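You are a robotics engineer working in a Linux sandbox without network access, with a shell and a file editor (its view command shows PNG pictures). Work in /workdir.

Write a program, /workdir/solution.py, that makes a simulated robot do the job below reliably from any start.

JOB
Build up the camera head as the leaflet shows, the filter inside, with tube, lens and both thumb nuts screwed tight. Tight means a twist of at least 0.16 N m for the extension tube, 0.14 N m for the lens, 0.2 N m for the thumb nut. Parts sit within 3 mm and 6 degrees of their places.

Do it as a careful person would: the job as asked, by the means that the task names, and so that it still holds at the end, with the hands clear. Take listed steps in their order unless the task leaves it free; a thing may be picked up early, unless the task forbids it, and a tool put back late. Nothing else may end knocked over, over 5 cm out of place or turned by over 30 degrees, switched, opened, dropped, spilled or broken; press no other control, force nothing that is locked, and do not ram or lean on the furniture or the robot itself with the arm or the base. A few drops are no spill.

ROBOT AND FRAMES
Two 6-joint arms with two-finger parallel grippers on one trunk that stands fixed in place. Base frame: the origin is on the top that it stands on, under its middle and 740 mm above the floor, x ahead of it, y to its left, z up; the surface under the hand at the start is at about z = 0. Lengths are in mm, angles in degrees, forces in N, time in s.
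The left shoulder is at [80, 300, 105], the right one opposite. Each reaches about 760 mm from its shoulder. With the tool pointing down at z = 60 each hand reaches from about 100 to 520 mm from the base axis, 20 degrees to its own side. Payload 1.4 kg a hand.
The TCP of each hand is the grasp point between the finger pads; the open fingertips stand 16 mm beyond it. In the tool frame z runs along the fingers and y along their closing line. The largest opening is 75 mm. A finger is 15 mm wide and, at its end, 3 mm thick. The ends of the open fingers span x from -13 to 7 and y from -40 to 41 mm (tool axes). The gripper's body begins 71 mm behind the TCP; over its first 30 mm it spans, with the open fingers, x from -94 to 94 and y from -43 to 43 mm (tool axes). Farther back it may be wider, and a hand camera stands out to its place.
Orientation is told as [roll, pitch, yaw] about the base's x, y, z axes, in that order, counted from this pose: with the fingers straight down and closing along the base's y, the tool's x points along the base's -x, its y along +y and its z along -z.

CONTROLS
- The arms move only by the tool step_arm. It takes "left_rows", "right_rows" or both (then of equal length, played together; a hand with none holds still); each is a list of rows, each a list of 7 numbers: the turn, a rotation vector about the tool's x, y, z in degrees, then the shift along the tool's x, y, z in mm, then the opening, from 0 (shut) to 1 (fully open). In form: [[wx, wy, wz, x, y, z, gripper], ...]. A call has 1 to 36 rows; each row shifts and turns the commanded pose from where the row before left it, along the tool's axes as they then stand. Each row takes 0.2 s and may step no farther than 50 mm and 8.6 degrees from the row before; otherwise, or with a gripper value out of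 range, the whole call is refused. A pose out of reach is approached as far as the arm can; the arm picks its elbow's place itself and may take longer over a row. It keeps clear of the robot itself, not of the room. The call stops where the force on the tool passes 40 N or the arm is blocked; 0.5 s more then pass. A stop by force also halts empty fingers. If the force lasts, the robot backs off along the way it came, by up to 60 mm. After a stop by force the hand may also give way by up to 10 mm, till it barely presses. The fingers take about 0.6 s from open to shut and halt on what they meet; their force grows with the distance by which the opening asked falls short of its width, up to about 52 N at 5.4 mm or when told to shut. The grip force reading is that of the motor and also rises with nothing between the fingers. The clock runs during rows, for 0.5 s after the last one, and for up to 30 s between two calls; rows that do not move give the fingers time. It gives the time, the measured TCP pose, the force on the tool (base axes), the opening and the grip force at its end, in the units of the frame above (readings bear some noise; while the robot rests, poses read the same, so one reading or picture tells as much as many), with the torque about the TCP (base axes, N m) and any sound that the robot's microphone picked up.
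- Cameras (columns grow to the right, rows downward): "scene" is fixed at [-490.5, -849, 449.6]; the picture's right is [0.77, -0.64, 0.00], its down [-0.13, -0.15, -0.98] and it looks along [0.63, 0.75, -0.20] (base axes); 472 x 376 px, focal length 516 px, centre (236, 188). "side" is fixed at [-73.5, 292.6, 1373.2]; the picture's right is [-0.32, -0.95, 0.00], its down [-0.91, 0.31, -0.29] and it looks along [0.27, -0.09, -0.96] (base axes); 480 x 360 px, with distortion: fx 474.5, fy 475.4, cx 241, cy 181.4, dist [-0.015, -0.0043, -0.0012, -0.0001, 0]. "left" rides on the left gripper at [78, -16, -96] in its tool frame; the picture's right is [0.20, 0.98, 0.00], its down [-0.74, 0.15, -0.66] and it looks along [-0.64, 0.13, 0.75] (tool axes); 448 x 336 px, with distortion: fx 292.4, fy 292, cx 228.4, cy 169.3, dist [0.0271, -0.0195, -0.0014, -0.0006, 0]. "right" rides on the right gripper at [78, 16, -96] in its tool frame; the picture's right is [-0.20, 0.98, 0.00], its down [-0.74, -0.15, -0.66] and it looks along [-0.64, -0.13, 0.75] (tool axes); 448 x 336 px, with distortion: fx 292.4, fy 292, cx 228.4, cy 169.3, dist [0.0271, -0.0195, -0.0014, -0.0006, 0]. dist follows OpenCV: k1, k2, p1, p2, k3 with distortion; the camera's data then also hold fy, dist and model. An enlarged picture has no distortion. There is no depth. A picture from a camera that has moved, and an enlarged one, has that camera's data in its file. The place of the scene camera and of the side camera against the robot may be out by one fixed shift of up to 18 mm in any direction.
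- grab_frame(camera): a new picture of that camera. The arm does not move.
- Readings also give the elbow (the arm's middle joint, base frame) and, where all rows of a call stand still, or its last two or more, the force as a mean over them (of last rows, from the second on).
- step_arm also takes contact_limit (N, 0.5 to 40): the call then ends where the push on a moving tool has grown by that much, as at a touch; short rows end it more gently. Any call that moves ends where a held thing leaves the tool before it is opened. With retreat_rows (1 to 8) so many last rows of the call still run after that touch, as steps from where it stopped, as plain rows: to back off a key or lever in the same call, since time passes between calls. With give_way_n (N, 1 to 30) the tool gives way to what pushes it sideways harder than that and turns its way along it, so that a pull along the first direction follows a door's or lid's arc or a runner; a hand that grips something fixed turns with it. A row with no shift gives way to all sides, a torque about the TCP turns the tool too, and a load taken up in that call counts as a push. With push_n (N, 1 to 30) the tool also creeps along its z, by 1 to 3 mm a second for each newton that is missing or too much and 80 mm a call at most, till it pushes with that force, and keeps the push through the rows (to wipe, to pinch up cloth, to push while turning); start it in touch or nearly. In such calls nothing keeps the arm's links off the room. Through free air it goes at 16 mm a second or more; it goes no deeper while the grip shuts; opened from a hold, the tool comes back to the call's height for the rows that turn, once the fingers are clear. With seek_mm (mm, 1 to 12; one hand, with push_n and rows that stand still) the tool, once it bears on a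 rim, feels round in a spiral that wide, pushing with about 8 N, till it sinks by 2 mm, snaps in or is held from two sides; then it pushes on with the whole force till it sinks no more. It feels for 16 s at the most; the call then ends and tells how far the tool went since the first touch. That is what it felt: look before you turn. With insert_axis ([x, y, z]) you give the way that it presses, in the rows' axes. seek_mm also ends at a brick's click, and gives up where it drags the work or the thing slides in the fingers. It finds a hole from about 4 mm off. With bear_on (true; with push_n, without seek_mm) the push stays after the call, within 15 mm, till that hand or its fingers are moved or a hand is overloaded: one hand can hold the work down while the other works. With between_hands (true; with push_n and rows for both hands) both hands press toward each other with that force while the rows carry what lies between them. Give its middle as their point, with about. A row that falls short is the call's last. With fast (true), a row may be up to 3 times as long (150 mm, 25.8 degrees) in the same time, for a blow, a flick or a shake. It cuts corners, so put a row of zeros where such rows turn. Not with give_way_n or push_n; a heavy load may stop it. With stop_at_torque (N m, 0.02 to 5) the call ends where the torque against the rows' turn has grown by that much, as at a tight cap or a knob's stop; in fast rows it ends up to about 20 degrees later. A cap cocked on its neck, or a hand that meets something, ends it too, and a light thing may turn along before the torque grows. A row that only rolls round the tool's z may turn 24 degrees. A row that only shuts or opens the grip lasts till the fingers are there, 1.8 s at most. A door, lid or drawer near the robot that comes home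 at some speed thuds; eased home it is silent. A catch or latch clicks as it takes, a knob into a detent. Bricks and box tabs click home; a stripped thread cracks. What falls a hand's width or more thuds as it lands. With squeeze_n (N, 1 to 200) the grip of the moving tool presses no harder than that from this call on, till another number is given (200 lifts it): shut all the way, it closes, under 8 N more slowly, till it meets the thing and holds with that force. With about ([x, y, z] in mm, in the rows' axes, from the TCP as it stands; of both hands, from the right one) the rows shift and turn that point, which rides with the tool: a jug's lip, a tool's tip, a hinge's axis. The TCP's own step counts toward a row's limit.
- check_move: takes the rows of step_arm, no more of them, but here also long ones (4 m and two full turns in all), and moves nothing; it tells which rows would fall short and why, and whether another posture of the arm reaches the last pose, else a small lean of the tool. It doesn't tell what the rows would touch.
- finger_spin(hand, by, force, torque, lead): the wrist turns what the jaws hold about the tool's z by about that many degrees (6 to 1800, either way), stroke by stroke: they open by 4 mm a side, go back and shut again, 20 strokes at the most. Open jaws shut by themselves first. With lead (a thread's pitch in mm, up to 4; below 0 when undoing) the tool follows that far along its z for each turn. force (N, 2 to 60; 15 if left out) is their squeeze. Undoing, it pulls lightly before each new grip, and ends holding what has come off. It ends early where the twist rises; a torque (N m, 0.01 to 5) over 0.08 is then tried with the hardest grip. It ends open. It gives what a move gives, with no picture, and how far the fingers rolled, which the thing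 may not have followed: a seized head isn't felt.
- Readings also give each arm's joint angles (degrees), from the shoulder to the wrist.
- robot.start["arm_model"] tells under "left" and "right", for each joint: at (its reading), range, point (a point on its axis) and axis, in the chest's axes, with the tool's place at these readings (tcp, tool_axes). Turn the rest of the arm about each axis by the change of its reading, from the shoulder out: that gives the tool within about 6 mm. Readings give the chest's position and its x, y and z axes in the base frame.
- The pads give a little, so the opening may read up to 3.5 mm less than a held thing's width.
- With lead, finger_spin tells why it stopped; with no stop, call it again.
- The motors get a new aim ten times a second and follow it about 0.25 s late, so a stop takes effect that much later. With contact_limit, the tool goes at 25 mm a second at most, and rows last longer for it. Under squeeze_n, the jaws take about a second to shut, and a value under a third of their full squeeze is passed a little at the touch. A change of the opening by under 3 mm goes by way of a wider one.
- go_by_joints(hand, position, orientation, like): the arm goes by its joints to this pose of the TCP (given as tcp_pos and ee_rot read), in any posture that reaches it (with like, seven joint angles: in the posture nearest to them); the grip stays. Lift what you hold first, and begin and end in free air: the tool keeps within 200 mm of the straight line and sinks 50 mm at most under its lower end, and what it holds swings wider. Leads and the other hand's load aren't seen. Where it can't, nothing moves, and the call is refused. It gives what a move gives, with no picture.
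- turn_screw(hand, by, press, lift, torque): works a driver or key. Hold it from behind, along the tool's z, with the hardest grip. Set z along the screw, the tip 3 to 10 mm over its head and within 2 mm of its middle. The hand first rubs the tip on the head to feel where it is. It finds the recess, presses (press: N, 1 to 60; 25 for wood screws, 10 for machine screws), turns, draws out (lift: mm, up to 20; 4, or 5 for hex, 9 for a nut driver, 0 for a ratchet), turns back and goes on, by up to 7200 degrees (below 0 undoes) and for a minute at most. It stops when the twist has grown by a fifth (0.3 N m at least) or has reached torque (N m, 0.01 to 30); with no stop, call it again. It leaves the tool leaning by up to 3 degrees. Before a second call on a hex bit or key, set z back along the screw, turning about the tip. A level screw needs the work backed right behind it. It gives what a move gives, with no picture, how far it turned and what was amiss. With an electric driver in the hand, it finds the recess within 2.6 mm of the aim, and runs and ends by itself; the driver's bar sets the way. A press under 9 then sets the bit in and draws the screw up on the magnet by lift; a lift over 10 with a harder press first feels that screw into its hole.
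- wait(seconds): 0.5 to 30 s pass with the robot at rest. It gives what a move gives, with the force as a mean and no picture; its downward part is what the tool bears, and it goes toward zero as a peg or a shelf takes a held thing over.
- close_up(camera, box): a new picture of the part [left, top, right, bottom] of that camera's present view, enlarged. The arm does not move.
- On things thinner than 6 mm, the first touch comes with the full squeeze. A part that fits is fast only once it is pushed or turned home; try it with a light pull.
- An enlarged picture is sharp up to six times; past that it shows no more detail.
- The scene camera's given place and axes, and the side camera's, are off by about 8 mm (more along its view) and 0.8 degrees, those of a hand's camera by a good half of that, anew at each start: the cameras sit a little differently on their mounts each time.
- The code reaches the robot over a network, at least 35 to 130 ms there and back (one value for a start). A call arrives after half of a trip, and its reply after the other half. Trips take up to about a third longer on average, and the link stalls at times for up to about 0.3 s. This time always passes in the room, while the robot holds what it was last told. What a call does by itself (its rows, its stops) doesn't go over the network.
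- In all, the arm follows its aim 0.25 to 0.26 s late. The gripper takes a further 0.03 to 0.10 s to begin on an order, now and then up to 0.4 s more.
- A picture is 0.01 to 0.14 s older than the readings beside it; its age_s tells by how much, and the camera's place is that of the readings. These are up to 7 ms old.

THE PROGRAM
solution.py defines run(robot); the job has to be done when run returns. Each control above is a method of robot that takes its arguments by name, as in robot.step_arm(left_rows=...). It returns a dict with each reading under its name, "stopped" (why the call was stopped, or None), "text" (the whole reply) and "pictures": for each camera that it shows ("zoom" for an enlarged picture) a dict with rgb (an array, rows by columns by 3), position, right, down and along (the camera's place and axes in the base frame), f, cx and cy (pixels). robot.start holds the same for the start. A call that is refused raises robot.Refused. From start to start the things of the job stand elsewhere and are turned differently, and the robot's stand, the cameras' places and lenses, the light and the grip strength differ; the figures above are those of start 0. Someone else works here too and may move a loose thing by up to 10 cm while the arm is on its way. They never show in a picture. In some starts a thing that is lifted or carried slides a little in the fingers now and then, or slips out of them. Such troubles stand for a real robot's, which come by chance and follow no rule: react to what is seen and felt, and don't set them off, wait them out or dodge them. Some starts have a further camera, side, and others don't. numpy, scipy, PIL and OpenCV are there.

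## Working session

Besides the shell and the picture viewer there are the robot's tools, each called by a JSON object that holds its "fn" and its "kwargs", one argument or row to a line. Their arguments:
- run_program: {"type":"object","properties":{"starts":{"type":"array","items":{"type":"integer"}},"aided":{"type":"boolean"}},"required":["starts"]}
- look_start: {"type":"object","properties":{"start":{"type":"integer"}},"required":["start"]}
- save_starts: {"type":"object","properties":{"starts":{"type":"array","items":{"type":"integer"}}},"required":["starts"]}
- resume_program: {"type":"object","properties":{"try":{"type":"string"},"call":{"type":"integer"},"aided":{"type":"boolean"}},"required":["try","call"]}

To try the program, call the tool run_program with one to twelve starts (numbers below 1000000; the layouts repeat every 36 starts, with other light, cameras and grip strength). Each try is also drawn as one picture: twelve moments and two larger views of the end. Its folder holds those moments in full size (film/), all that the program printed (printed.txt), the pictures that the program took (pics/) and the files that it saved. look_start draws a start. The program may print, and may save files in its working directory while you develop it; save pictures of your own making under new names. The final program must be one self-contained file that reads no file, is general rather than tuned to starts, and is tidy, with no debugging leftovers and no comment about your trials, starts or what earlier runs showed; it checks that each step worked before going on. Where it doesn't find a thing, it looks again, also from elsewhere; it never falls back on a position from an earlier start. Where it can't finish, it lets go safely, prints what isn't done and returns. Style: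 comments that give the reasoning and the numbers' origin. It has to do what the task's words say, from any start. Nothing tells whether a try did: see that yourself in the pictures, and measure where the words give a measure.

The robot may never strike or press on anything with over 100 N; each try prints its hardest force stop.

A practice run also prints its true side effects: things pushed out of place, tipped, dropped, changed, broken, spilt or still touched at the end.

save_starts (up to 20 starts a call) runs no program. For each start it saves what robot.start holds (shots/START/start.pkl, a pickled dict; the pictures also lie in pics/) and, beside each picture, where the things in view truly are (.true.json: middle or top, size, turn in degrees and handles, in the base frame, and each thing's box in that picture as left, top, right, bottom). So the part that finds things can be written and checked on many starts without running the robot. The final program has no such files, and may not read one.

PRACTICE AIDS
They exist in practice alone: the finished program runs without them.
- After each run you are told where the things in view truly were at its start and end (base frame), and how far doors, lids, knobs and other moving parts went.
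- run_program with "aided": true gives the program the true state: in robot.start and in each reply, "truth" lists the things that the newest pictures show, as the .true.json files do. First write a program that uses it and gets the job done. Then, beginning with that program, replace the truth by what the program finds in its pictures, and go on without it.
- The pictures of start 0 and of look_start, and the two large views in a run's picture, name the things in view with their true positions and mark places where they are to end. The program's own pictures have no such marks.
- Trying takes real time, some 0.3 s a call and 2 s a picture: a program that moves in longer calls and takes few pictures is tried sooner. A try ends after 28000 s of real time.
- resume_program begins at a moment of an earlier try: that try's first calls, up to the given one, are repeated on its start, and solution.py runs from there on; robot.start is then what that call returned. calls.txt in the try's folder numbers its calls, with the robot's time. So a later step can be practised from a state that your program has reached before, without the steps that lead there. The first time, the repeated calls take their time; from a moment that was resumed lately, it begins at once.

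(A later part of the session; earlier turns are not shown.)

{"fn": "run_program", "kwargs": {
  "starts": [150,151,154,156,157,159,161,162,163,164,175,176]
}}

```text
start 150: the program ran to its end; ended at 1459 s after 605 calls; force stops 0; side effects: none; picture: runs/024_start150/film.png
truly, at the start (base frame, mm): red filter middle [257.0, -67.0, 5.0], turned -178.0 degrees; ring light middle [413.0, -198.0, 16.0], turned 179.0 degrees; spacer middle [159.0, 120.0, 34.0], turned -10.0 degrees; spacer middle [398.0, 52.0, 28.0], turned 34.0 degrees; extension tube middle [217.0, 210.0, 15.0], turned -137.0 degrees; lens middle [356.0, 136.0, 19.0], turned 142.0 degrees; thumb nut middle [312.0, -252.0, 8.0], turned 142.0 degrees; thumb nut middle [424.0, -23.0, 8.0], turned -5.0 degrees; light rest middle [400.0, -260.0, 6.0], turned -75.0 degrees; optics board middle [212.0, 187.0, 11.0], turned -92.0 degrees; leaflet middle [618.0, 79.0, 133.0], turned -92.0 degrees; box of nitrile gloves middle [640.0, 530.0, 33.0], turned -86.0 degrees
truly, at the end (base frame, mm): red filter middle [320.0, 0.0, 59.0], turned 141.0 degrees; ring light middle [320.0, 0.0, 116.0], turned -90.0 degrees; spacer middle [321.0, 56.0, 80.0], turned 93.0 degrees; spacer middle [320.0, -56.0, 80.0], turned -7.0 degrees; extension tube middle [320.0, 0.0, 65.0], turned -117.0 degrees; lens middle [320.0, 0.0, 88.0], turned 101.0 degrees; thumb nut middle [320.0, 56.0, 125.0], turned 120.0 degrees; thumb nut middle [320.0, -56.0, 125.0], turned -65.0 degrees; optics board middle [212.0, 187.0, 11.0], turned -92.0 degrees; light rest middle [400.0, -260.0, 6.0], turned -75.0 degrees
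[605 1459s] end real 1369.30 cpu 88.83

start 151: the program ran to its end; ended at 1437 s after 605 calls; force stops 0; side effects: none; picture: runs/024_start151/film.png
truly, at the start (base frame, mm): red filter middle [423.0, 39.0, 5.0], turned 172.0 degrees; ring light middle [374.0, -187.0, 15.0], turned -143.0 degrees; spacer middle [450.0, -90.0, 28.0], turned 97.0 degrees; spacer middle [342.0, 312.0, 7.0], turned 71.0 degrees; extension tube middle [210.0, 115.0, 9.0], turned 78.0 degrees; lens middle [254.0, -108.0, 19.0], turned -144.0 degrees; thumb nut middle [246.0, -27.0, 8.0], turned -138.0 degrees; thumb nut middle [253.0, -404.0, 8.0], turned -133.0 degrees; light rest middle [393.0, -250.0, 6.0], turned -106.0 degrees; optics board middle [417.0, 207.0, 11.0], turned -100.0 degrees; leaflet middle [629.0, -162.0, 133.0], turned -102.0 degrees; box of nitrile gloves middle [690.0, 480.0, 33.0], turned -86.0 degrees
truly, at the end (base frame, mm): red filter middle [370.0, -50.0, 59.0], turned -157.0 degrees; ring light middle [370.0, -50.0, 116.0], turned -90.0 degrees; spacer middle [370.0, -106.0, 80.0], turned 92.0 degrees; spacer middle [371.0, 6.0, 80.0], turned -44.0 degrees; extension tube middle [370.0, -50.0, 65.0], turned 133.0 degrees; lens middle [370.0, -50.0, 88.0], turned -50.0 degrees; thumb nut middle [370.0, -106.0, 125.0], turned -76.0 degrees; thumb nut middle [370.0, 6.0, 125.0], turned -55.0 degrees; light rest middle [393.0, -250.0, 6.0], turned -106.0 degrees; optics board middle [417.0, 207.0, 11.0], turned -100.0 degrees
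[605 1437s] end real 1317.98 cpu 84.56

start 154: the program ran to its end; ended at 1952 s after 900 calls; force stops 1, the hardest at 40 N; side effects: none; picture: runs/024_start154/film.png
truly, at the start (base frame, mm): red filter middle [326.0, -122.0, 5.0], turned 29.0 degrees; ring light middle [282.0, -335.0, 8.0], turned -144.0 degrees; spacer middle [447.0, 20.0, 28.0], turned 47.0 degrees; spacer middle [277.0, 163.0, 34.0], turned -147.0 degrees; extension tube middle [470.0, 146.0, 9.0], turned -158.0 degrees; lens middle [234.0, -73.0, 19.0], turned -40.0 degrees; thumb nut middle [321.0, -179.0, 8.0], turned -85.0 degrees; thumb nut middle [418.0, -100.0, 8.0], turned -138.0 degrees; light rest middle [389.0, -238.0, 6.0], turned -104.0 degrees; optics board middle [336.0, 180.0, 11.0], turned -101.0 degrees; leaflet middle [635.0, -148.0, 133.0], turned -95.0 degrees; box of nitrile gloves middle [690.0, 480.0, 33.0], turned -86.0 degrees
truly, at the end (base frame, mm): red filter middle [370.0, -50.0, 59.0], turned 58.0 degrees; ring light middle [370.0, -50.0, 116.0], turned -90.0 degrees; spacer middle [370.0, -106.0, 80.0], turned -14.0 degrees; spacer middle [371.0, 6.0, 80.0], turned 173.0 degrees; extension tube middle [370.0, -50.0, 65.0], turned 123.0 degrees; lens middle [370.0, -50.0, 88.0], turned -38.0 degrees; thumb nut middle [370.0, 6.0, 125.0], turned 18.0 degrees; thumb nut middle [370.0, -106.0, 125.0], turned 178.0 degrees; optics board middle [336.0, 180.0, 11.0], turned -101.0 degrees; light rest middle [389.0, -238.0, 6.0], turned -104.0 degrees
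the right arm stopped: stopped in row 1 (right hand): the force on the tool passed its limit at 40 N (the readings are from after the stop); the commanded pose is now the measured one; trying again
the jaws did not shut squarely on the thumb nut; trying again
the thumb nut is not where it was; trying again
the jaws did not shut squarely on the thumb nut; trying again
the jaws did not shut squarely on the thumb nut; trying again
[900 1952s] end real 1753.50 cpu 130.53

start 156: the program ran to its end; ended at 1729 s after 805 calls; force stops 0; side effects: none; picture: runs/024_start156/film.png
truly, at the start (base frame, mm): red filter middle [316.0, 55.0, 5.0], turned -1.0 degrees; ring light middle [389.0, -43.0, 8.0], turned -21.0 degrees; spacer middle [498.0, 306.0, 28.0], turned -56.0 degrees; spacer middle [517.0, 44.0, 28.0], turned 154.0 degrees; extension tube middle [464.0, 137.0, 9.0], turned 34.0 degrees; lens middle [297.0, 160.0, 19.0], turned -35.0 degrees; thumb nut middle [235.0, -123.0, 8.0], turned -124.0 degrees; thumb nut middle [333.0, -178.0, 8.0], turned -169.0 degrees; optics board middle [370.0, 270.0, 11.0], turned -90.0 degrees; light rest middle [410.0, -170.0, 6.0], turned -90.0 degrees; leaflet middle [662.0, 113.0, 133.0], turned -97.0 degrees; box of nitrile gloves middle [690.0, 580.0, 33.0], turned -86.0 degrees
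truly, at the end (base frame, mm): red filter middle [370.0, 50.0, 59.0], turned 79.0 degrees; ring light middle [370.0, 50.0, 116.0], turned -90.0 degrees; spacer middle [370.0, 106.0, 80.0], turned -105.0 degrees; spacer middle [370.0, -6.0, 80.0], turned -172.0 degrees; extension tube middle [370.0, 50.0, 65.0], turned 99.0 degrees; lens middle [370.0, 50.0, 88.0], turned -94.0 degrees; thumb nut middle [370.0, 106.0, 125.0], turned -82.0 degrees; thumb nut middle [370.0, -6.0, 125.0], turned -79.0 degrees; optics board middle [370.0, 270.0, 11.0], turned -90.0 degrees; light rest middle [410.0, -170.0, 6.0], turned -90.0 degrees
the filter does not go in; trying again
the extension tube is not where it was; trying again
[805 1729s] end real 1593.02 cpu 103.54

start 157: the program ran to its end; ended at 1607 s after 712 calls; force stops 0; side effects: none; picture: runs/024_start157/film.png
truly, at the start (base frame, mm): red filter middle [368.0, 76.0, 5.0], turned 81.0 degrees; ring light middle [252.0, -320.0, 17.0], turned -164.0 degrees; spacer middle [317.0, 92.0, 28.0], turned 136.0 degrees; spacer middle [256.0, 78.0, 28.0], turned 76.0 degrees; extension tube middle [224.0, -89.0, 9.0], turned -176.0 degrees; lens middle [169.0, 92.0, 19.0], turned 72.0 degrees; thumb nut middle [424.0, -98.0, 8.0], turned -118.0 degrees; thumb nut middle [281.0, 32.0, 8.0], turned -43.0 degrees; optics board middle [320.0, 220.0, 11.0], turned -90.0 degrees; light rest middle [295.0, -269.0, 6.0], turned -107.0 degrees; leaflet middle [606.0, -107.0, 133.0], turned -98.0 degrees; box of nitrile gloves middle [640.0, 530.0, 33.0], turned -86.0 degrees
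truly, at the end (base frame, mm): red filter middle [320.0, 0.0, 59.0], turned -173.0 degrees; ring light middle [320.0, 0.0, 116.0], turned 90.0 degrees; spacer middle [320.0, -56.0, 80.0], turned 166.0 degrees; spacer middle [321.0, 56.0, 80.0], turned 37.0 degrees; extension tube middle [320.0, 0.0, 65.0], turned -166.0 degrees; lens middle [320.0, 0.0, 88.0], turned 14.0 degrees; thumb nut middle [320.0, 56.0, 125.0], turned -132.0 degrees; thumb nut middle [320.0, -56.0, 125.0], turned 26.0 degrees; optics board middle [320.0, 220.0, 11.0], turned -90.0 degrees; light rest middle [295.0, -269.0, 6.0], turned -107.0 degrees
[712 1607s] end real 1494.81 cpu 108.29

start 159: the program ran to its end; ended at 2229 s after 1247 calls; force stops 0; side effects: none; picture: runs/024_start159/film.png
truly, at the start (base frame, mm): red filter middle [126.0, 207.0, 5.0], turned 6.0 degrees; ring light middle [315.0, 6.0, 11.0], turned 72.0 degrees; spacer middle [367.0, 186.0, 28.0], turned 42.0 degrees; spacer middle [190.0, 230.0, 28.0], turned 111.0 degrees; extension tube middle [213.0, 158.0, 9.0], turned 49.0 degrees; lens middle [114.0, 437.0, 19.0], turned -8.0 degrees; thumb nut middle [193.0, 13.0, 8.0], turned -152.0 degrees; thumb nut middle [440.0, -193.0, 8.0], turned -121.0 degrees; optics board middle [320.0, 320.0, 11.0], turned -90.0 degrees; light rest middle [360.0, -120.0, 6.0], turned -90.0 degrees; leaflet middle [529.0, 123.0, 133.0], turned -89.0 degrees; box of nitrile gloves middle [640.0, 630.0, 33.0], turned -86.0 degrees
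truly, at the end (base frame, mm): red filter middle [320.0, 100.0, 59.0], turned -153.0 degrees; ring light middle [278.0, -32.0, 8.0], turned 65.0 degrees; spacer middle [321.0, 44.0, 80.0], turned 55.0 degrees; spacer middle [185.0, -117.0, 7.0], turned -76.0 degrees; extension tube middle [320.0, 100.0, 65.0], turned -26.0 degrees; lens middle [320.0, 100.0, 88.0], turned 163.0 degrees; thumb nut middle [193.0, 13.0, 8.0], turned -152.0 degrees; thumb nut middle [440.0, -193.0, 8.0], turned -121.0 degrees; optics board middle [320.0, 320.0, 11.0], turned -90.0 degrees; light rest middle [360.0, -120.0, 6.0], turned -90.0 degrees; leaflet middle [529.0, 123.0, 133.0], turned -89.0 degrees
the spacer is not where it was; trying again
the spacer does not go in; trying again
the spacer does not go in; trying again
the spacer does not go in; trying again
the spacer does not go in; trying again
the spacer does not go in; trying again
the spacer does not go in; trying again
the left arm fell short of a pose; trying again
Stopped: no hand can move the spacer. Not built in: spacer, spacer, ring light, thumb nut, thumb nut.
[1247 2229s] end real 2290.52 cpu 162.74

start 161: the program ran to its end; ended at 1476 s after 626 calls; force stops 0; side effects: none; picture: runs/024_start161/film.png
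truly, at the start (base frame, mm): red filter middle [431.0, 589.0, 5.0], turned 9.0 degrees; ring light middle [384.0, 124.0, 16.0], turned 55.0 degrees; spacer middle [407.0, 509.0, 28.0], turned -127.0 degrees; spacer middle [274.0, 433.0, 34.0], turned 46.0 degrees; extension tube middle [203.0, 178.0, 9.0], turned -95.0 degrees; lens middle [305.0, 276.0, 19.0], turned 144.0 degrees; thumb nut middle [351.0, -136.0, 8.0], turned 178.0 degrees; thumb nut middle [286.0, 126.0, 8.0], turned -11.0 degrees; optics board middle [304.0, 430.0, 11.0], turned -85.0 degrees; light rest middle [357.0, 44.0, 6.0], turned -98.0 degrees
truly, at the end (base frame, mm): red filter middle [370.0, 200.0, 59.0], turned -53.0 degrees; ring light middle [370.0, 200.0, 116.0], turned -90.0 degrees; spacer middle [370.0, 256.0, 80.0], turned -93.0 degrees; spacer middle [370.0, 144.0, 80.0], turned 65.0 degrees; extension tube middle [370.0, 200.0, 65.0], turned 20.0 degrees; lens middle [370.0, 200.0, 88.0], turned 134.0 degrees; thumb nut middle [370.0, 256.0, 125.0], turned 134.0 degrees; thumb nut middle [370.0, 144.0, 125.0], turned 24.0 degrees; optics board middle [304.0, 430.0, 11.0], turned -85.0 degrees; light rest middle [358.0, 37.0, 6.0], turned -101.0 degrees
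[626 1476s] end real 1364.46 cpu 99.20

start 162: the program ran to its end; ended at 1635 s after 707 calls; force stops 0; side effects: none; picture: runs/024_start162/film.png
truly, at the start (base frame, mm): red filter middle [484.0, 25.0, 5.0], turned 92.0 degrees; ring light middle [256.0, -102.0, 8.0], turned 150.0 degrees; spacer middle [228.0, 21.0, 28.0], turned 130.0 degrees; spacer middle [347.0, 305.0, 28.0], turned -19.0 degrees; extension tube middle [114.0, 21.0, 9.0], turned 146.0 degrees; lens middle [223.0, 146.0, 19.0], turned 24.0 degrees; thumb nut middle [418.0, -6.0, 8.0], turned 23.0 degrees; thumb nut middle [323.0, -264.0, 8.0], turned -135.0 degrees; light rest middle [410.0, -270.0, 6.0], turned -90.0 degrees; optics board middle [370.0, 170.0, 11.0], turned -90.0 degrees; leaflet middle [660.0, -123.0, 133.0], turned -96.0 degrees; box of nitrile gloves middle [690.0, 480.0, 33.0], turned -86.0 degrees
truly, at the end (base frame, mm): red filter middle [370.0, -50.0, 59.0], turned 86.0 degrees; ring light middle [370.0, -50.0, 116.0], turned -90.0 degrees; spacer middle [370.0, -106.0, 80.0], turned 168.0 degrees; spacer middle [371.0, 6.0, 80.0], turned -58.0 degrees; extension tube middle [370.0, -50.0, 65.0], turned -110.0 degrees; lens middle [370.0, -50.0, 88.0], turned -44.0 degrees; thumb nut middle [370.0, -106.0, 125.0], turned -8.0 degrees; thumb nut middle [370.0, 6.0, 125.0], turned -90.0 degrees; light rest middle [410.0, -270.0, 6.0], turned -90.0 degrees; optics board middle [370.0, 170.0, 11.0], turned -90.0 degrees
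the filter is not where it was; trying again
the right arm has no free way; trying again
[707 1634s] end real 1505.35 cpu 98.26

start 163: the program ran to its end; ended at 1494 s after 643 calls; force stops 0; side effects: none; picture: runs/024_start163/film.png
truly, at the start (base frame, mm): red filter middle [138.0, 124.0, 5.0], turned 98.0 degrees; ring light middle [296.0, -67.0, 8.0], turned 177.0 degrees; spacer middle [393.0, 65.0, 28.0], turned 11.0 degrees; spacer middle [287.0, 146.0, 28.0], turned 82.0 degrees; extension tube middle [388.0, 277.0, 9.0], turned 86.0 degrees; lens middle [158.0, -9.0, 19.0], turned -5.0 degrees; thumb nut middle [338.0, 129.0, 8.0], turned 88.0 degrees; thumb nut middle [141.0, 40.0, 8.0], turned 178.0 degrees; optics board middle [270.0, 270.0, 11.0], turned -90.0 degrees; light rest middle [310.0, -170.0, 6.0], turned -90.0 degrees; leaflet middle [550.0, 84.0, 133.0], turned -85.0 degrees; box of nitrile gloves middle [590.0, 580.0, 33.0], turned -86.0 degrees
truly, at the end (base frame, mm): red filter middle [270.0, 50.0, 59.0], turned 67.0 degrees; ring light middle [270.0, 50.0, 116.0], turned 90.0 degrees; spacer middle [270.0, 106.0, 80.0], turned 158.0 degrees; spacer middle [270.0, -6.0, 80.0], turned 171.0 degrees; extension tube middle [270.0, 50.0, 65.0], turned -103.0 degrees; lens middle [270.0, 50.0, 88.0], turned -35.0 degrees; thumb nut middle [270.0, 106.0, 125.0], turned 29.0 degrees; thumb nut middle [270.0, -6.0, 125.0], turned -151.0 degrees; optics board middle [270.0, 270.0, 11.0], turned -90.0 degrees; light rest middle [310.0, -170.0, 6.0], turned -90.0 degrees; leaflet middle [550.0, 84.0, 133.0], turned -85.0 degrees
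the left arm stopped: stopped in row 21 (left hand): the held thing left the tool; the commanded pose is now the measured one; trying again
[643 1494s] end real 1393.59 cpu 94.93

start 164: the program ran to its end; ended at 1478 s after 639 calls; force stops 0; side effects: none; picture: runs/024_start164/film.png
truly, at the start (base frame, mm): red filter middle [134.0, 231.0, 5.0], turned 153.0 degrees; ring light middle [114.0, 149.0, 8.0], turned -15.0 degrees; spacer middle [209.0, 392.0, 28.0], turned 175.0 degrees; spacer middle [316.0, 559.0, 28.0], turned 156.0 degrees; extension tube middle [419.0, 445.0, 13.0], turned -36.0 degrees; lens middle [272.0, 248.0, 19.0], turned 69.0 degrees; thumb nut middle [319.0, 42.0, 8.0], turned -176.0 degrees; thumb nut middle [388.0, 99.0, 8.0], turned -21.0 degrees; optics board middle [344.0, 387.0, 11.0], turned -102.0 degrees; light rest middle [310.0, -70.0, 6.0], turned -90.0 degrees; leaflet middle [544.0, 51.0, 133.0], turned -88.0 degrees; box of nitrile gloves middle [590.0, 680.0, 33.0], turned -86.0 degrees
truly, at the end (base frame, mm): red filter middle [270.0, 150.0, 59.0], turned 98.0 degrees; ring light middle [270.0, 150.0, 116.0], turned 90.0 degrees; spacer middle [270.0, 94.0, 80.0], turned 153.0 degrees; spacer middle [271.0, 206.0, 80.0], turned 148.0 degrees; extension tube middle [270.0, 150.0, 65.0], turned -127.0 degrees; lens middle [270.0, 150.0, 88.0], turned -178.0 degrees; thumb nut middle [270.0, 94.0, 125.0], turned 128.0 degrees; thumb nut middle [270.0, 206.0, 125.0], turned -89.0 degrees; light rest middle [310.0, -70.0, 6.0], turned -90.0 degrees; optics board middle [344.0, 387.0, 11.0], turned -102.0 degrees; leaflet middle [544.0, 51.0, 133.0], turned -88.0 degrees
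[639 1478s] end real 1387.49 cpu 97.27

start 175: the program ran to its end; ended at 1655 s after 705 calls; force stops 0; side effects: none; picture: runs/024_start175/film.png
truly, at the start (base frame, mm): red filter middle [208.0, 116.0, 5.0], turned -178.0 degrees; ring light middle [195.0, -18.0, 8.0], turned 0.0 degrees; spacer middle [147.0, 240.0, 28.0], turned 43.0 degrees; spacer middle [166.0, 123.0, 7.0], turned 153.0 degrees; extension tube middle [377.0, 24.0, 9.0], turned -9.0 degrees; lens middle [355.0, 380.0, 25.0], turned -117.0 degrees; thumb nut middle [133.0, -92.0, 8.0], turned -57.0 degrees; thumb nut middle [198.0, 56.0, 8.0], turned 68.0 degrees; optics board middle [360.0, 309.0, 11.0], turned -98.0 degrees; light rest middle [360.0, -120.0, 6.0], turned -90.0 degrees; leaflet middle [570.0, 15.0, 133.0], turned -95.0 degrees; box of nitrile gloves middle [640.0, 630.0, 33.0], turned -86.0 degrees
truly, at the end (base frame, mm): red filter middle [320.0, 100.0, 59.0], turned 93.0 degrees; ring light middle [320.0, 100.0, 116.0], turned -90.0 degrees; spacer middle [321.0, 156.0, 80.0], turned -108.0 degrees; spacer middle [320.0, 44.0, 80.0], turned 34.0 degrees; extension tube middle [320.0, 100.0, 65.0], turned -97.0 degrees; lens middle [320.0, 100.0, 88.0], turned -145.0 degrees; thumb nut middle [320.0, 156.0, 125.0], turned -122.0 degrees; thumb nut middle [320.0, 44.0, 125.0], turned 25.0 degrees; optics board middle [360.0, 309.0, 11.0], turned -98.0 degrees; light rest middle [360.0, -120.0, 6.0], turned -90.0 degrees
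the jaws did not shut squarely on the spacer; trying again
the jaws did not shut squarely on the spacer; trying again
the jaws did not shut squarely on the spacer; trying again
[705 1655s] end real 1522.19 cpu 100.26

start 176: the program ran to its end; ended at 1532 s after 644 calls; force stops 0; side effects: none; picture: runs/024_start176/film.png
truly, at the start (base frame, mm): red filter middle [357.0, -10.0, 11.0], turned -45.0 degrees; ring light middle [230.0, -132.0, 8.0], turned 138.0 degrees; spacer middle [135.0, 185.0, 28.0], turned 148.0 degrees; spacer middle [440.0, -142.0, 28.0], turned -26.0 degrees; extension tube middle [379.0, 84.0, 13.0], turned 155.0 degrees; lens middle [432.0, -9.0, 19.0], turned 105.0 degrees; thumb nut middle [194.0, -206.0, 8.0], turned 167.0 degrees; thumb nut middle [352.0, -280.0, 8.0], turned -112.0 degrees; optics board middle [328.0, 165.0, 11.0], turned -54.0 degrees; light rest middle [316.0, -166.0, 6.0], turned -69.0 degrees; leaflet middle [580.0, -29.0, 133.0], turned -86.0 degrees; box of nitrile gloves middle [640.0, 530.0, 33.0], turned -86.0 degrees
truly, at the end (base frame, mm): red filter middle [320.0, 0.0, 59.0], turned -75.0 degrees; ring light middle [320.0, 0.0, 116.0], turned 90.0 degrees; spacer middle [320.0, 56.0, 80.0], turned 88.0 degrees; spacer middle [321.0, -56.0, 80.0], turned 49.0 degrees; extension tube middle [320.0, 0.0, 65.0], turned 171.0 degrees; lens middle [320.0, 0.0, 88.0], turned 96.0 degrees; thumb nut middle [320.0, 56.0, 125.0], turned -156.0 degrees; thumb nut middle [320.0, -56.0, 125.0], turned -15.0 degrees; optics board middle [328.0, 165.0, 11.0], turned -54.0 degrees; light rest middle [316.0, -166.0, 6.0], turned -69.0 degrees
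the thumb nut is not where it was; trying again
[644 1532s] end real 1420.78 cpu 98.30
```

```bash
cd /workdir; grep -E "PLAN|TROUBLE|CHECKPOINT (done|set)|DOWN|SOUND" runs/024_start159/notes.txt | cut -c1-200 | tail -60
```

```text
[96 185s] PLAN filter left False lean 20.00 [ 19.  -7. 144.  60.  77.  39.] [64. 36. 88. 63. 70. 75.]
[113 219s] DOWN [ 0.7  -8.79 -0.86] toward camera -8.78
[119 230s] PLAN filter left True lean 0.00 [ 84.  27.  94.  59.  90. -94.] [30. 18. 95. 68. 89. 62.]
[146 279s] DOWN [ 0.09 -0.58  3.33] toward camera -0.55
[150 284s] CHECKPOINT set 0
[150 284s] CHECKPOINT done 0
[152 289s] PLAN extension tube left True lean 5.00 [ 37.  -5. 133.  49.  92.  39.] [ 40.  17.  95.  66.  86. -38.]
[178 328s] DOWN [-0.54  0.15  1.32] toward camera -0.50
[182 333s] CHECKPOINT set 1
[249 506s] CHECKPOINT done 1
[251 514s] PLAN lens left True lean 10.00 [-70. -26. 144.  55.  97.  41.] [ 38.  13.  94.  67.  82. -39.]
[274 555s] DOWN [-0.05  0.26  1.73] toward camera -0.00
[278 560s] CHECKPOINT set 2
[321 707s] CHECKPOINT done 2
[323 713s] PLAN spacer left True lean 40.00 [  6.  16. 106.  63.  50. -93.] [ 35.   0. 114.  36.  62. -35.]
[352 759s] DOWN [-4.2  -2.08 -1.25] toward camera -4.48
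[358 772s] PLAN spacer right True lean 30.00 [ 40.  23.  84.  61.  57. -63.] [ 50.  19.  89.  47.  81. -16.]
[360 780s] TROUBLE the spacer is not where it was
[369 799s] PLAN spacer left True lean 25.00 [ 14. -32. 143.  64.  65. -74.] [ 41.   8. 101.  49.  77. -24.]
[414 870s] DOWN [-0.52 -1.04 55.18] toward camera -0.83
[444 914s] DOWN [-0.84 -1.08 54.54] toward camera -1.14
[487 976s] DOWN [ 0.39 -0.71 55.1 ] toward camera 0.15
[487 976s] TROUBLE the spacer does not go in
[527 1055s] PLAN spacer left True lean 65.00 [ 20. -30. 152.  44.  71. -52.] [ 73.  26. 115.  47. 154. -80.]
[579 1134s] DOWN [ 0.31 -0.63 54.19] toward camera 0.69
[614 1184s] DOWN [ 1.41 -1.37 54.22] toward camera 1.69
[650 1233s] DOWN [ 0.93 -0.54 54.14] toward camera 0.75
[650 1233s] TROUBLE the spacer does not go in
[665 1270s] PLAN spacer left True lean 45.00 [ -9. -16. 150.  52.  41. -81.] [ 69.  17. 111.  51. 134. -89.]
[719 1358s] DOWN [ 0.6  -0.46 54.83] toward camera 0.64
[758 1409s] DOWN [ 1.05 -0.74 54.91] toward camera 1.06
[793 1459s] DOWN [ 1.12 -0.73 54.43] toward camera 1.07
[793 1459s] TROUBLE the spacer does not go in
[809 1498s] PLAN spacer left True lean 60.00 [-24.  -7. 152.  53.  59.  84.] [ 65.  13. 109.  50. 149.  82.]
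[866 1585s] DOWN [ 0.29 -0.6  54.78] toward camera -0.66
[905 1637s] DOWN [ 1.08 -2.13 54.58] toward camera -2.38
[937 1682s] DOWN [ 1.39 -1.55 54.59] toward camera -1.95
[937 1682s] TROUBLE the spacer does not go in
[952 1721s] PLAN spacer left True lean 70.00 [ 19. -22. 147.  48.  72. -47.] [  73.   19.  132.   14.  158. -105.]
[998 1798s] DOWN [ 0.79 -1.32 54.75] toward camera 1.47
[1026 1838s] DOWN [-0.09 -1.21 54.64] toward camera 1.12
[1060 1886s] DOWN [ 0.   -1.47 54.69] toward camera 1.38
[1060 1886s] TROUBLE the spacer does not go in
[1075 1921s] PLAN spacer left True lean 70.00 [ 19. -22. 146.  49.  72. -46.] [  73.   19.  132.   14.  158. -105.]
[1131 2012s] DOWN [ 1.03 -1.5  54.88] toward camera 1.72
[1166 2062s] DOWN [ 0.65 -1.44 54.82] toward camera 1.56
[1200 2108s] DOWN [ 0.54 -1.54 54.88] toward camera 1.63
[1200 2108s] TROUBLE the spacer does not go in
[1215 2146s] PLAN spacer left True lean 75.00 [ -9. -16. 148.  62.  75. 107.] [ 54. -14. 160. -39. 113.  10.]
[1216 2153s] SOUND left hand out of reach, approached as far as the arm can: row 11 (row 11: the arm would meet the robot's body; short by 11.0 mm and 2.0 degrees)
[1217 2154s] TROUBLE the left arm fell short of a pose
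[1225 2169s] PLAN spacer left False lean 100.00 [ 35.   2. 132.  61.  90. -32.] [62. 39. 78. 59. 75. 64.]
[1241 2219s] DOWN [ 2.4   0.65 -2.21] toward camera 0.76
[1247 2229s] TROUBLE no hand can move the spacer
```

```bash
cd /workdir; grep -E "PLAN|TROUBLE|CHECKPOINT (done|set)|SOUND|STOPPED|STROKES" runs/024_start154/notes.txt | cut -c1-200 | tail -42; echo; grep -E "PLAN|TROUBLE|CHECKPOINT (done|set)|SOUND|STOPPED" runs/024_start175/notes.txt | cut -c1-200 | sed -n 9,24p
```

```text
[143 273s] PLAN filter right False lean 35.00 [ 41.  -4. 137.  15. 108.  26.] [ 75.   0. 133.  11. 100.  13.]
[168 329s] PLAN filter right True lean 10.00 [ 72.  19. 104.  46.  95.  21.] [40. 29. 79. 62. 91. -1.]
[195 370s] CHECKPOINT set 0
[195 370s] CHECKPOINT done 0
[197 376s] PLAN extension tube left True lean 15.00 [22. 34. 83. 48. 96. 19.] [ 49.  41.  57.  67.  83. -31.]
[258 456s] CHECKPOINT set 1
[260 464s] STROKES left 25 216.00 144.00
[303 606s] STOPPED stopped in row 11 (left hand): the torque grew by the amount asked; the commanded pose is now the measured one
[321 625s] CHECKPOINT done 1
[323 632s] PLAN lens right True lean 15.00 [ 54.   4. 120.  47. 103.  54.] [ 40.  24.  78.  65. 101.  38.]
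[349 669s] CHECKPOINT set 2
[351 675s] STROKES right 10 388.00 228.00
[374 785s] STOPPED stopped in row 18 (right hand): the torque grew by the amount asked; the commanded pose is now the measured one
[389 801s] CHECKPOINT done 2
[391 807s] PLAN spacer right True lean 25.00 [ 37.  44.  59.  59.  72. -51.] [ 33.   6. 103.  45.  92.   2.]
[438 877s] CHECKPOINT set 3
[438 877s] CHECKPOINT done 3
[440 884s] PLAN spacer left True lean 25.00 [ 39. -15. 133.  40. 106.  35.] [45. 19. 87. 47. 93.  3.]
[495 956s] CHECKPOINT set 4
[495 956s] CHECKPOINT done 4
[497 962s] PLAN ring light right True lean 30.00 [-19. -18. 145.  35.  67. -52.] [ 33.  16.  86.  60.  66. -53.]
[532 1012s] CHECKPOINT set 5
[532 1012s] CHECKPOINT done 5
[534 1021s] PLAN thumb nut right True lean 25.00 [14. 42. 80. 65. 67. 72.] [ 15.   9. 100.  64.  67. 106.]
[557 1067s] TROUBLE the jaws did not shut squarely on the thumb nut
[566 1084s] PLAN thumb nut right True lean 25.00 [14. 41. 80. 65. 67. 72.] [  51.   11.   97.   67.  116. -101.]
[580 1110s] TROUBLE the thumb nut is not where it was
[591 1136s] PLAN thumb nut right True lean 25.00 [14. 42. 80. 65. 67. 72.] [ 15.   9. 100.  64.  67. 106.]
[614 1187s] TROUBLE the jaws did not shut squarely on the thumb nut
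[623 1204s] PLAN thumb nut right True lean 25.00 [14. 42. 79. 66. 67. 71.] [  51.   11.   97.   67.  116. -101.]
[646 1254s] TROUBLE the jaws did not shut squarely on the thumb nut
[655 1273s] PLAN thumb nut left True lean 35.00 [34. 61. 49. 65. 55. 94.] [ 39.  37.  65.  64.  58. 111.]
[688 1322s] PLAN thumb nut right True lean 20.00 [30.  8. 92. 57. 91. 21.] [ 34.  12.  87.  63. 102.  32.]
[722 1363s] CHECKPOINT set 6
[724 1368s] STROKES right 15 384.00 224.00
[765 1596s] STOPPED stopped in row 13 (right hand): the torque grew by the amount asked; the commanded pose is now the measured one
[787 1618s] CHECKPOINT done 6
[789 1623s] PLAN thumb nut right True lean 25.00 [ 33.   9. 118.  56. 116.  98.] [ 42.  25.  70.  63.  76. -36.]
[823 1672s] CHECKPOINT set 7
[825 1680s] STROKES left 20 292.00 160.00
[874 1921s] STOPPED stopped in row 8 (left hand): the torque grew by the amount asked; the commanded pose is now the measured one
[896 1943s] CHECKPOINT done 7

[251 513s] CHECKPOINT set 2
[276 636s] STOPPED stopped in row 19 (left hand): the torque grew by the amount asked; the commanded pose is now the measured one
[291 652s] CHECKPOINT done 2
[293 659s] PLAN spacer left True lean 50.00 [ 17. -10. 155.  37.  51.  75.] [ 53. -13. 135.   6. 106.  11.]
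[337 725s] CHECKPOINT set 3
[337 725s] CHECKPOINT done 3
[339 731s] PLAN spacer left True lean 40.00 [ 39.  15. 126.  75.  87.  -4.] [ -1. -10. 135.  43.  49.  98.]
[362 776s] TROUBLE the jaws did not shut squarely on the spacer
[372 806s] PLAN spacer left True lean 40.00 [ 39.  16. 125.  76.  87.  -4.] [  62.   -9.  133.   45.  127. -105.]
[395 854s] TROUBLE the jaws did not shut squarely on the spacer
[403 873s] PLAN spacer left True lean 40.00 [ 39.  15. 126.  75.  87.  -4.] [ -1. -10. 135.  43.  49.  98.]
[426 916s] TROUBLE the jaws did not shut squarely on the spacer
[436 946s] PLAN spacer left True lean 30.00 [ 22.   3. 131.  71.  82.   7.] [  56.  -10.  129.   50.  117. -110.]
[471 1004s] CHECKPOINT set 4
[471 1004s] CHECKPOINT done 4
[474 1015s] PLAN ring light left True lean 20.00 [ 72.  17. 106.  49. 107.  77.] [ 37.   3. 100.  58.  74. -46.]
```

```bash
cd /workdir; ./nt 024_start159 "^\[323 " 150 150 | grep -v settle
```

```text
323 plans [('left', (2.54)), ('right', (1.97))]
323 PLAN spacer left True lean 40.00 [6. 16. 106. 63. 50. -93.] [35. 0. 114. 36. 62. -35.]
325 l SPACER 0.93 90 at [373.7 190.3 -1.1] tilt 1.61 moved [0.5 -0.9 -1.4]
327 l SPACER 0.89 150 at [374.1 190.4 -0.2] tilt 1.25 moved [0.5 1.3 0.9]
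329 l SPACER 0.84 164 at [373.8 191.3 0.1] tilt 0.43 moved [-0.2 1.8 0.3]
334 l BASE 0.85 22 at [326. 103.7 -0.2] tilt 0.90 moved [-1.3 -1.3 -0.2]
335 l SPACER 0.23 66 at [337.7 13.2 168.3] tilt 42.94 moved [10.2 -36.8 16.9]
335 l SPACER 0.93 97 at [327.5 49.1 151.] tilt 1.46 moved [-0. -1. -0.4]
335 l SPACER 0.85 94 at [327.7 48.4 149.9] tilt 6.06 moved [0.2 -1.7 -1.5]
335 l SPACER 0.92 98 at [327.5 49.1 151.] tilt 1.45 moved [-0. -1. -0.4]
335 l SPACER 0.92 98 at [327.5 49.1 151.] tilt 1.44 moved [-0. -1. -0.4]
335 l SPACER 0.87 87 at [326.8 51.3 151.8] tilt 8.22 moved [-0.8 1.2 0.4]
335 l SPACER 0.92 98 at [327.5 49.1 151.] tilt 1.42 moved [-0. -1. -0.4]
335 l SPACER 0.55 107 at [323.7 62.5 155.1] tilt 31.13 moved [-3.9 12.5 3.7]
335 l SPACER 0.55 107 at [323.7 62.6 155.2] tilt 31.33 moved [-3.9 12.5 3.8]
335 held moved [0.4 1.18 -0.33 -0.48 -0.2 0.92]
338 l BASE 0.94 22 at [327.8 103.1 -0.8] tilt 0.98 moved [0.5 -2. -0.8]
339 l SPACER 0.91 112 at [327.8 49.2 134.6] tilt 0.53 moved [0. 0. -0.]
339 held moved [0.02 0.27 -0.01 0.05 0.01 -0.]
339 OFFER [0.15 0.33 3.41] askew [-0.52 -0.11 0.18]
339 CHECKPOINT offered spacer
340 LOWER [0.86 0.69 78.85] [-1.4, 1.2, -0.5]
341 LOWER [0.22 0.75 77.5] [-1.9, 0.1, 0.1]
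342 LOWER [0.14 0.48 77.4] [-1.2, -0.1, 1.5]
343 LOWER [-0.07 0.23 71.93] [-1.6, 1.3, -0.8]
344 LOWER [-1.11 0.25 61.06] [3.4, -1.8, 1.5]
345 LOWER [-1.32 -0.36 43.06] [0.8, -2.0, 2.9]
346 LOWER [-2.25 -1.01 28.78] [1.4, -1.3, 4.0]
347 LOWER [-2.41 -1.16 13.45] [0.3, -0.9, 3.1]
348 LOWER [-2.17 -1.64 3.82] [1.2, -0.1, 1.8]
349 LOWER [-2.04 -1.21 0.72] [-0.6, 0.8, 1.2]
350 LOWER [-2.36 -1.56 0.09] [-2.6, 1.0, 3.1]
351 LOWER [-2.39 -1.58 -0.01] [-1.6, 1.8, 3.5]
352 l SPACER 0.89 34 at [330.3 44.9 50.3] tilt 7.34 moved [0.5 -1.8 -1.2]
352 held moved [0.5 7.38 -0.35 -0.57 0.17 2.17]
352 DOWN [-4.2 -2.08 -1.25] toward camera -4.48
355 l SPACER 0.84 69 at [334.4 29.6 48.7] tilt 7.04 moved [4.4 -15.1 -2.]
355 PUT [-19.55 -5.94 -2.8] 7.04
358 plans [('left', (2.47)), ('right', (2.61))]
358 PLAN spacer right True lean 30.00 [40. 23. 84. 61. 57. -63.] [50. 19. 89. 47. 81. -16.]
360 r SPACER 0.56 104 at [346.9 35.2 61.9] tilt 16.58 moved [12.5 5.6 13.2]
360 TROUBLE the spacer is not where it was
366 l BASE 0.78 181 at [326.6 104.3 0.4] tilt 0.16 moved [-0.7 -0.8 0.4] c 1
367 l SPACER 0.18 125 at [327.5 45.9 57.] tilt 9.21 moved [-6.9 16.4 8.3]
369 plans [('left', (2.62)), ('right', (-7.89))]
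369 PLAN spacer left True lean 25.00 [14. -32. 143. 64. 65. -74.] [41. 8. 101. 49. 77. -24.]
371 l SPACER 0.95 101 at [195.6 232.4 -0.2] tilt 0.04 moved [0.2 -0.8 -1.1]
373 l SPACER 0.93 145 at [195.5 232.6 0.3] tilt 0.34 moved [-0. 0.2 0.5]
375 l SPACER 0.90 159 at [196.1 232.5 -0.2] tilt 1.23 moved [0.7 -0.3 -0.5]
381 l BASE 0.71 28 at [326.2 104.7 0.5] tilt 0.34 moved [-1.2 -0.3 0.5]
382 l SPACER 0.30 61 at [336.4 19.7 177.3] tilt 55.72 moved [7.2 -28.3 25.8]
382 l SPACER 0.92 95 at [329.4 47.7 151.1] tilt 1.21 moved [0.2 -0.2 -0.3]
382 l SPACER 0.93 95 at [329.4 47.7 151.1] tilt 1.20 moved [0.2 -0.2 -0.3]
382 l SPACER 0.93 96 at [329.4 47.7 151.1] tilt 1.19 moved [0.2 -0.2 -0.3]
382 l SPACER 0.93 96 at [329.4 47.7 151.1] tilt 1.19 moved [0.2 -0.2 -0.3]
382 l SPACER 0.92 97 at [329.4 47.7 151.1] tilt 1.19 moved [0.2 -0.2 -0.3]
382 l SPACER 0.64 86 at [327.6 50.5 151.2] tilt 22.09 moved [-1.6 2.5 -0.2]
382 l SPACER 0.63 96 at [327.5 50.8 153.4] tilt 11.75 moved [-1.7 2.9 1.9]
382 l SPACER 0.64 96 at [327.6 50.8 153.4] tilt 11.62 moved [-1.7 2.8 1.9]
382 held moved [0.08 1.43 -0.04 -0.09 0.07 0.41]
388 l BASE 0.56 30 at [330.1 108.9 2.9] tilt 0.96 moved [2.7 3.8 2.9]
389 l SPACER 0.91 112 at [328.2 49.4 133.4] tilt 0.48 moved [-0.1 0.2 0.1]
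389 held moved [0.08 -0.05 -0.04 0.13 -0.02 -0.19]
389 OFFER [0.36 0.02 2.2] askew [-0.35 -0.33 0.11]
389 CHECKPOINT offered spacer
390 LOWER [0.87 0.47 77.35] [-1.4, 1.2, 0.9]
391 LOWER [0.11 0.21 76.64] [-2.3, 0.9, -0.3]
392 LOWER [-0.23 -0.66 69.] [3.5, -2.8, 2.0]
393 LOWER [-0.95 -0.27 56.41] [3.4, -1.8, 3.6]
394 LOWER [-1.58 -1.2 55.62] [1.1, -0.6, 9.9]
395 LOWER [-3.17 -1.24 55.25] [-1.7, 0.9, 11.3]
396 LOWER [-3.15 -1.81 54.96] [-2.7, 0.6, 11.7]
397 FELT [-2.46 -2.17 55.56]
398 FELT [-2.73 -1.72 56.02]
399 FELT [-2.69 -1.92 55.6]
400 FELT [-2.67 -1.98 55.7]
401 FELT [-3.14 -1.5 55.77]
402 FELT [-2.28 -2.36 55.79]
403 FELT [-2.81 -1.41 55.76]
404 FELT [-2.62 -2.05 55.75]
405 FELT [-2.15 -1.81 55.74]
406 FELT [-3.33 -1.4 55.82]
407 FELT [-2.48 -2.14 55.83]
408 FELT [-3.49 -0.97 55.91]
409 FELT [-2.59 -2.38 55.58]
410 FELT [-2.82 -1.15 55.63]
411 LOWER [-4.34 -2.88 54.83] [-0.3, 0.4, 12.9]
412 LOWER [-4.44 -3.12 54.76] [0.3, 0.4, 13.6]
413 LOWER [-4.66 -3.12 54.68] [-2.8, 2.8, 12.9]
414 l SPACER 0.87 116 at [329.2 48.6 106.7] tilt 1.91 moved [-2.1 4.1 0.5]
414 held moved [0.46 4.56 -0.21 3.77 -0.52 -2.69]
414 DOWN [-0.52 -1.04 55.18] toward camera -0.83
418 l BASE 0.56 24 at [326.7 102.7 -0.6] tilt 1.38 moved [-0.7 -2.3 -0.6]
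419 l SPACER 0.91 114 at [328.1 48.9 133.] tilt 0.28 moved [0.1 -0.1 0.2]
419 held moved [-0.14 -0.43 0.08 -0.16 0.07 -0.1]
419 OFFER [-0.15 0.04 1.83] askew [0.09 -0.26 0.36]
419 CHECKPOINT offered spacer
420 LOWER [0.36 -0.1 77.21] [-1.0, 0.5, 0.3]
421 LOWER [0.57 0.02 71.87] [0.0, 0.2, 0.7]
422 LOWER [-0.04 -0.03 58.22] [4.2, -1.7, 1.5]
423 LOWER [-1.16 -0.73 56.3] [0.4, 0.7, 9.6]
424 LOWER [-3.65 -1.5 55.34] [-3.5, 1.9, 10.7]
425 LOWER [-4.26 -2.23 55.17] [-2.6, 1.5, 13.5]
426 LOWER [-4.21 -2.41 55.1] [-4.0, 3.9, 11.7]
427 FELT [-3.94 -2.17 56.]
428 FELT [-3.97 -2.1 56.09]
429 FELT [-3.99 -2.05 56.07]
430 FELT [-3.82 -2.16 56.07]
431 FELT [-3.69 -2.34 56.07]
432 FELT [-3.58 -2.44 56.05]
433 FELT [-3.66 -2.58 55.91]
434 FELT [-3.78 -2.78 55.91]
435 FELT [-3.54 -2.66 55.97]
436 FELT [-4.01 -1.98 55.95]
437 FELT [-3.31 -2.6 56.23]
438 FELT [-4.35 -1.6 56.12]
439 FELT [-3.34 -2.67 56.1]
440 FELT [-3.38 -2.35 56.05]
441 LOWER [-4.38 -2.44 55.06] [-1.6, 2.4, 14.6]
442 LOWER [-4.16 -2.82 54.86] [-5.4, 3.1, 11.5]
443 LOWER [-4.63 -2.52 55.09] [-3.7, 2.5, 12.1]
444 l SPACER 0.78 117 at [329.3 48.2 106.] tilt 4.27 moved [-1.5 3.8 -0.6]
444 held moved [0.46 7.05 -0.2 3.7 -0.06 -1.77]
444 DOWN [-0.84 -1.08 54.54] toward camera -1.14
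454 l BASE 0.56 24 at [330. 102.5 -2.5] tilt 0.55 moved [2.6 -2.6 -2.5]
455 l SPACER 0.82 116 at [329.4 50.1 129.8] tilt 0.62 moved [0.3 -0.2 -0.]
```

```bash
cd /workdir; cat see.py; cat off.py
```

```text
"""see.py run n n n ... : pictures with the last (or all with -a) fits drawn; -r raw; -k known things"""
from dv import *
import importlib
M=importlib.import_module(os.path.basename(sorted(glob.glob('/workdir/src/[a-z]_*.py'))[-1])[:-3])
globals().update({k:v for k,v in vars(M).items() if not k.startswith('__')})
def runof(r):
    g=glob.glob(f'/workdir/runs/{r}') or glob.glob(f'/workdir/runs/{r}*');return os.path.basename(g[0])
def picof(e):
    p=dict(list(e['reply']['pictures'].values())[0]);p['rgb']=cv2.imdecode(p['jpg'],1)[...,::-1];return p
def draw(pic,shape,pose,img,col=(0,255,0),spacing=4):
    if not (shape.lines or shape.circles): return img
    _,px,_=outline(shape,pose,pic,None,spacing=spacing)
    for u,v in np.round(px).astype(int): img[v,u]=col
    return img
if __name__=='__main__':
    a=[x for x in sys.argv[1:] if not x.startswith('-')];o=[x for x in sys.argv[1:] if x.startswith('-')]
    L={e['n']:e for e in load(runof(a[0])) if e['call']!='checkpoint' and e['reply']['pictures']}
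    N=[]
    for x in a[1:]:
        if ':' in x: lo,hi=map(int,x.split(':'));N+=[n for n in L if lo<=n<=hi]
        else: N.append(int(x))
    ims=[];lab=[]
    for n in N:
        e=L[n];pic=Picture(picof(e));img=pic.rgb.copy();F=e.get('fits',[])
        if '-b' in o: img=(255*(img/255)**0.55).astype(np.uint8)
        if '-a' not in o and F: F=[max(F,key=lambda f:f[2])]
        if '-k' in o:
            for name,pose,_,_ in e['state']['things']:
                if name in globals(): draw(pic,globals()[name],inv(e['camera'])@pose,img,(255,0,255))
        if '-r' not in o:
            for name,pose,score,count,_ in F: draw(pic,globals()[name],pose,img)
        ims.append(img);lab.append(f"{n} {e['args'].get('camera','')[:1]} "+' '.join(f'{f[0]} {f[2]:.2f}' for f in F[:2]))
    sc=next((float(x[2:]) for x in o if x.startswith('-s')),1.0)
    show(ims,cols=int(4/sc),labels=lab,scale=sc)
"""offline harness: everything of the dev build in this namespace"""
from dv import *
from see import runof,picof,draw
import re
for f in sorted(glob.glob('/workdir/src/[a-z]_*.py')):
    exec(compile(re.sub(r'from [a-z]_\w+ import \*.*','',open(f).read()),f,'exec'))
if 'run' not in globals(): run=None
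exec(open('/workdir/exp/hook.py').read())
class Fake:
    Refused=RuntimeError
    def __init__(s): s.start=pickle.load(open('/workdir/shots/0/start.pkl','rb'))
    def close_up(s,**k): return {'pictures':{'zoom':s.next}}
def logof(r): return load(runof(r))
def cell_at(L,name=None,n=None):
    e=[e for e in L if 'state' in e and (e.get('name')==name if name else e['n']<=n)][-1]
    return restore(Fake(),e['state'])
def view_of(cell,e):
    for h,(q,gap,*_) in zip(cell.hands,e['state']['hands']): h.q,h.gap=q,gap
    cell.robot.next=picof(e);_LOG.append({});_N[0]=e['n']
    return View(cell.hands[e['args']['camera']=='right'])
def shots(L): return {e['n']:e for e in L if e['call']=='close_up'}
def notes(clear=True):
    print('\n'.join(_TXT));_TXT.clear()
shape_name=_shape_name
TXT=_TXT
```

```bash
cd /workdir; python3 see.py 024_start159 338 352 355 360 366 367 -s1.3
```

```text
(no output)
```

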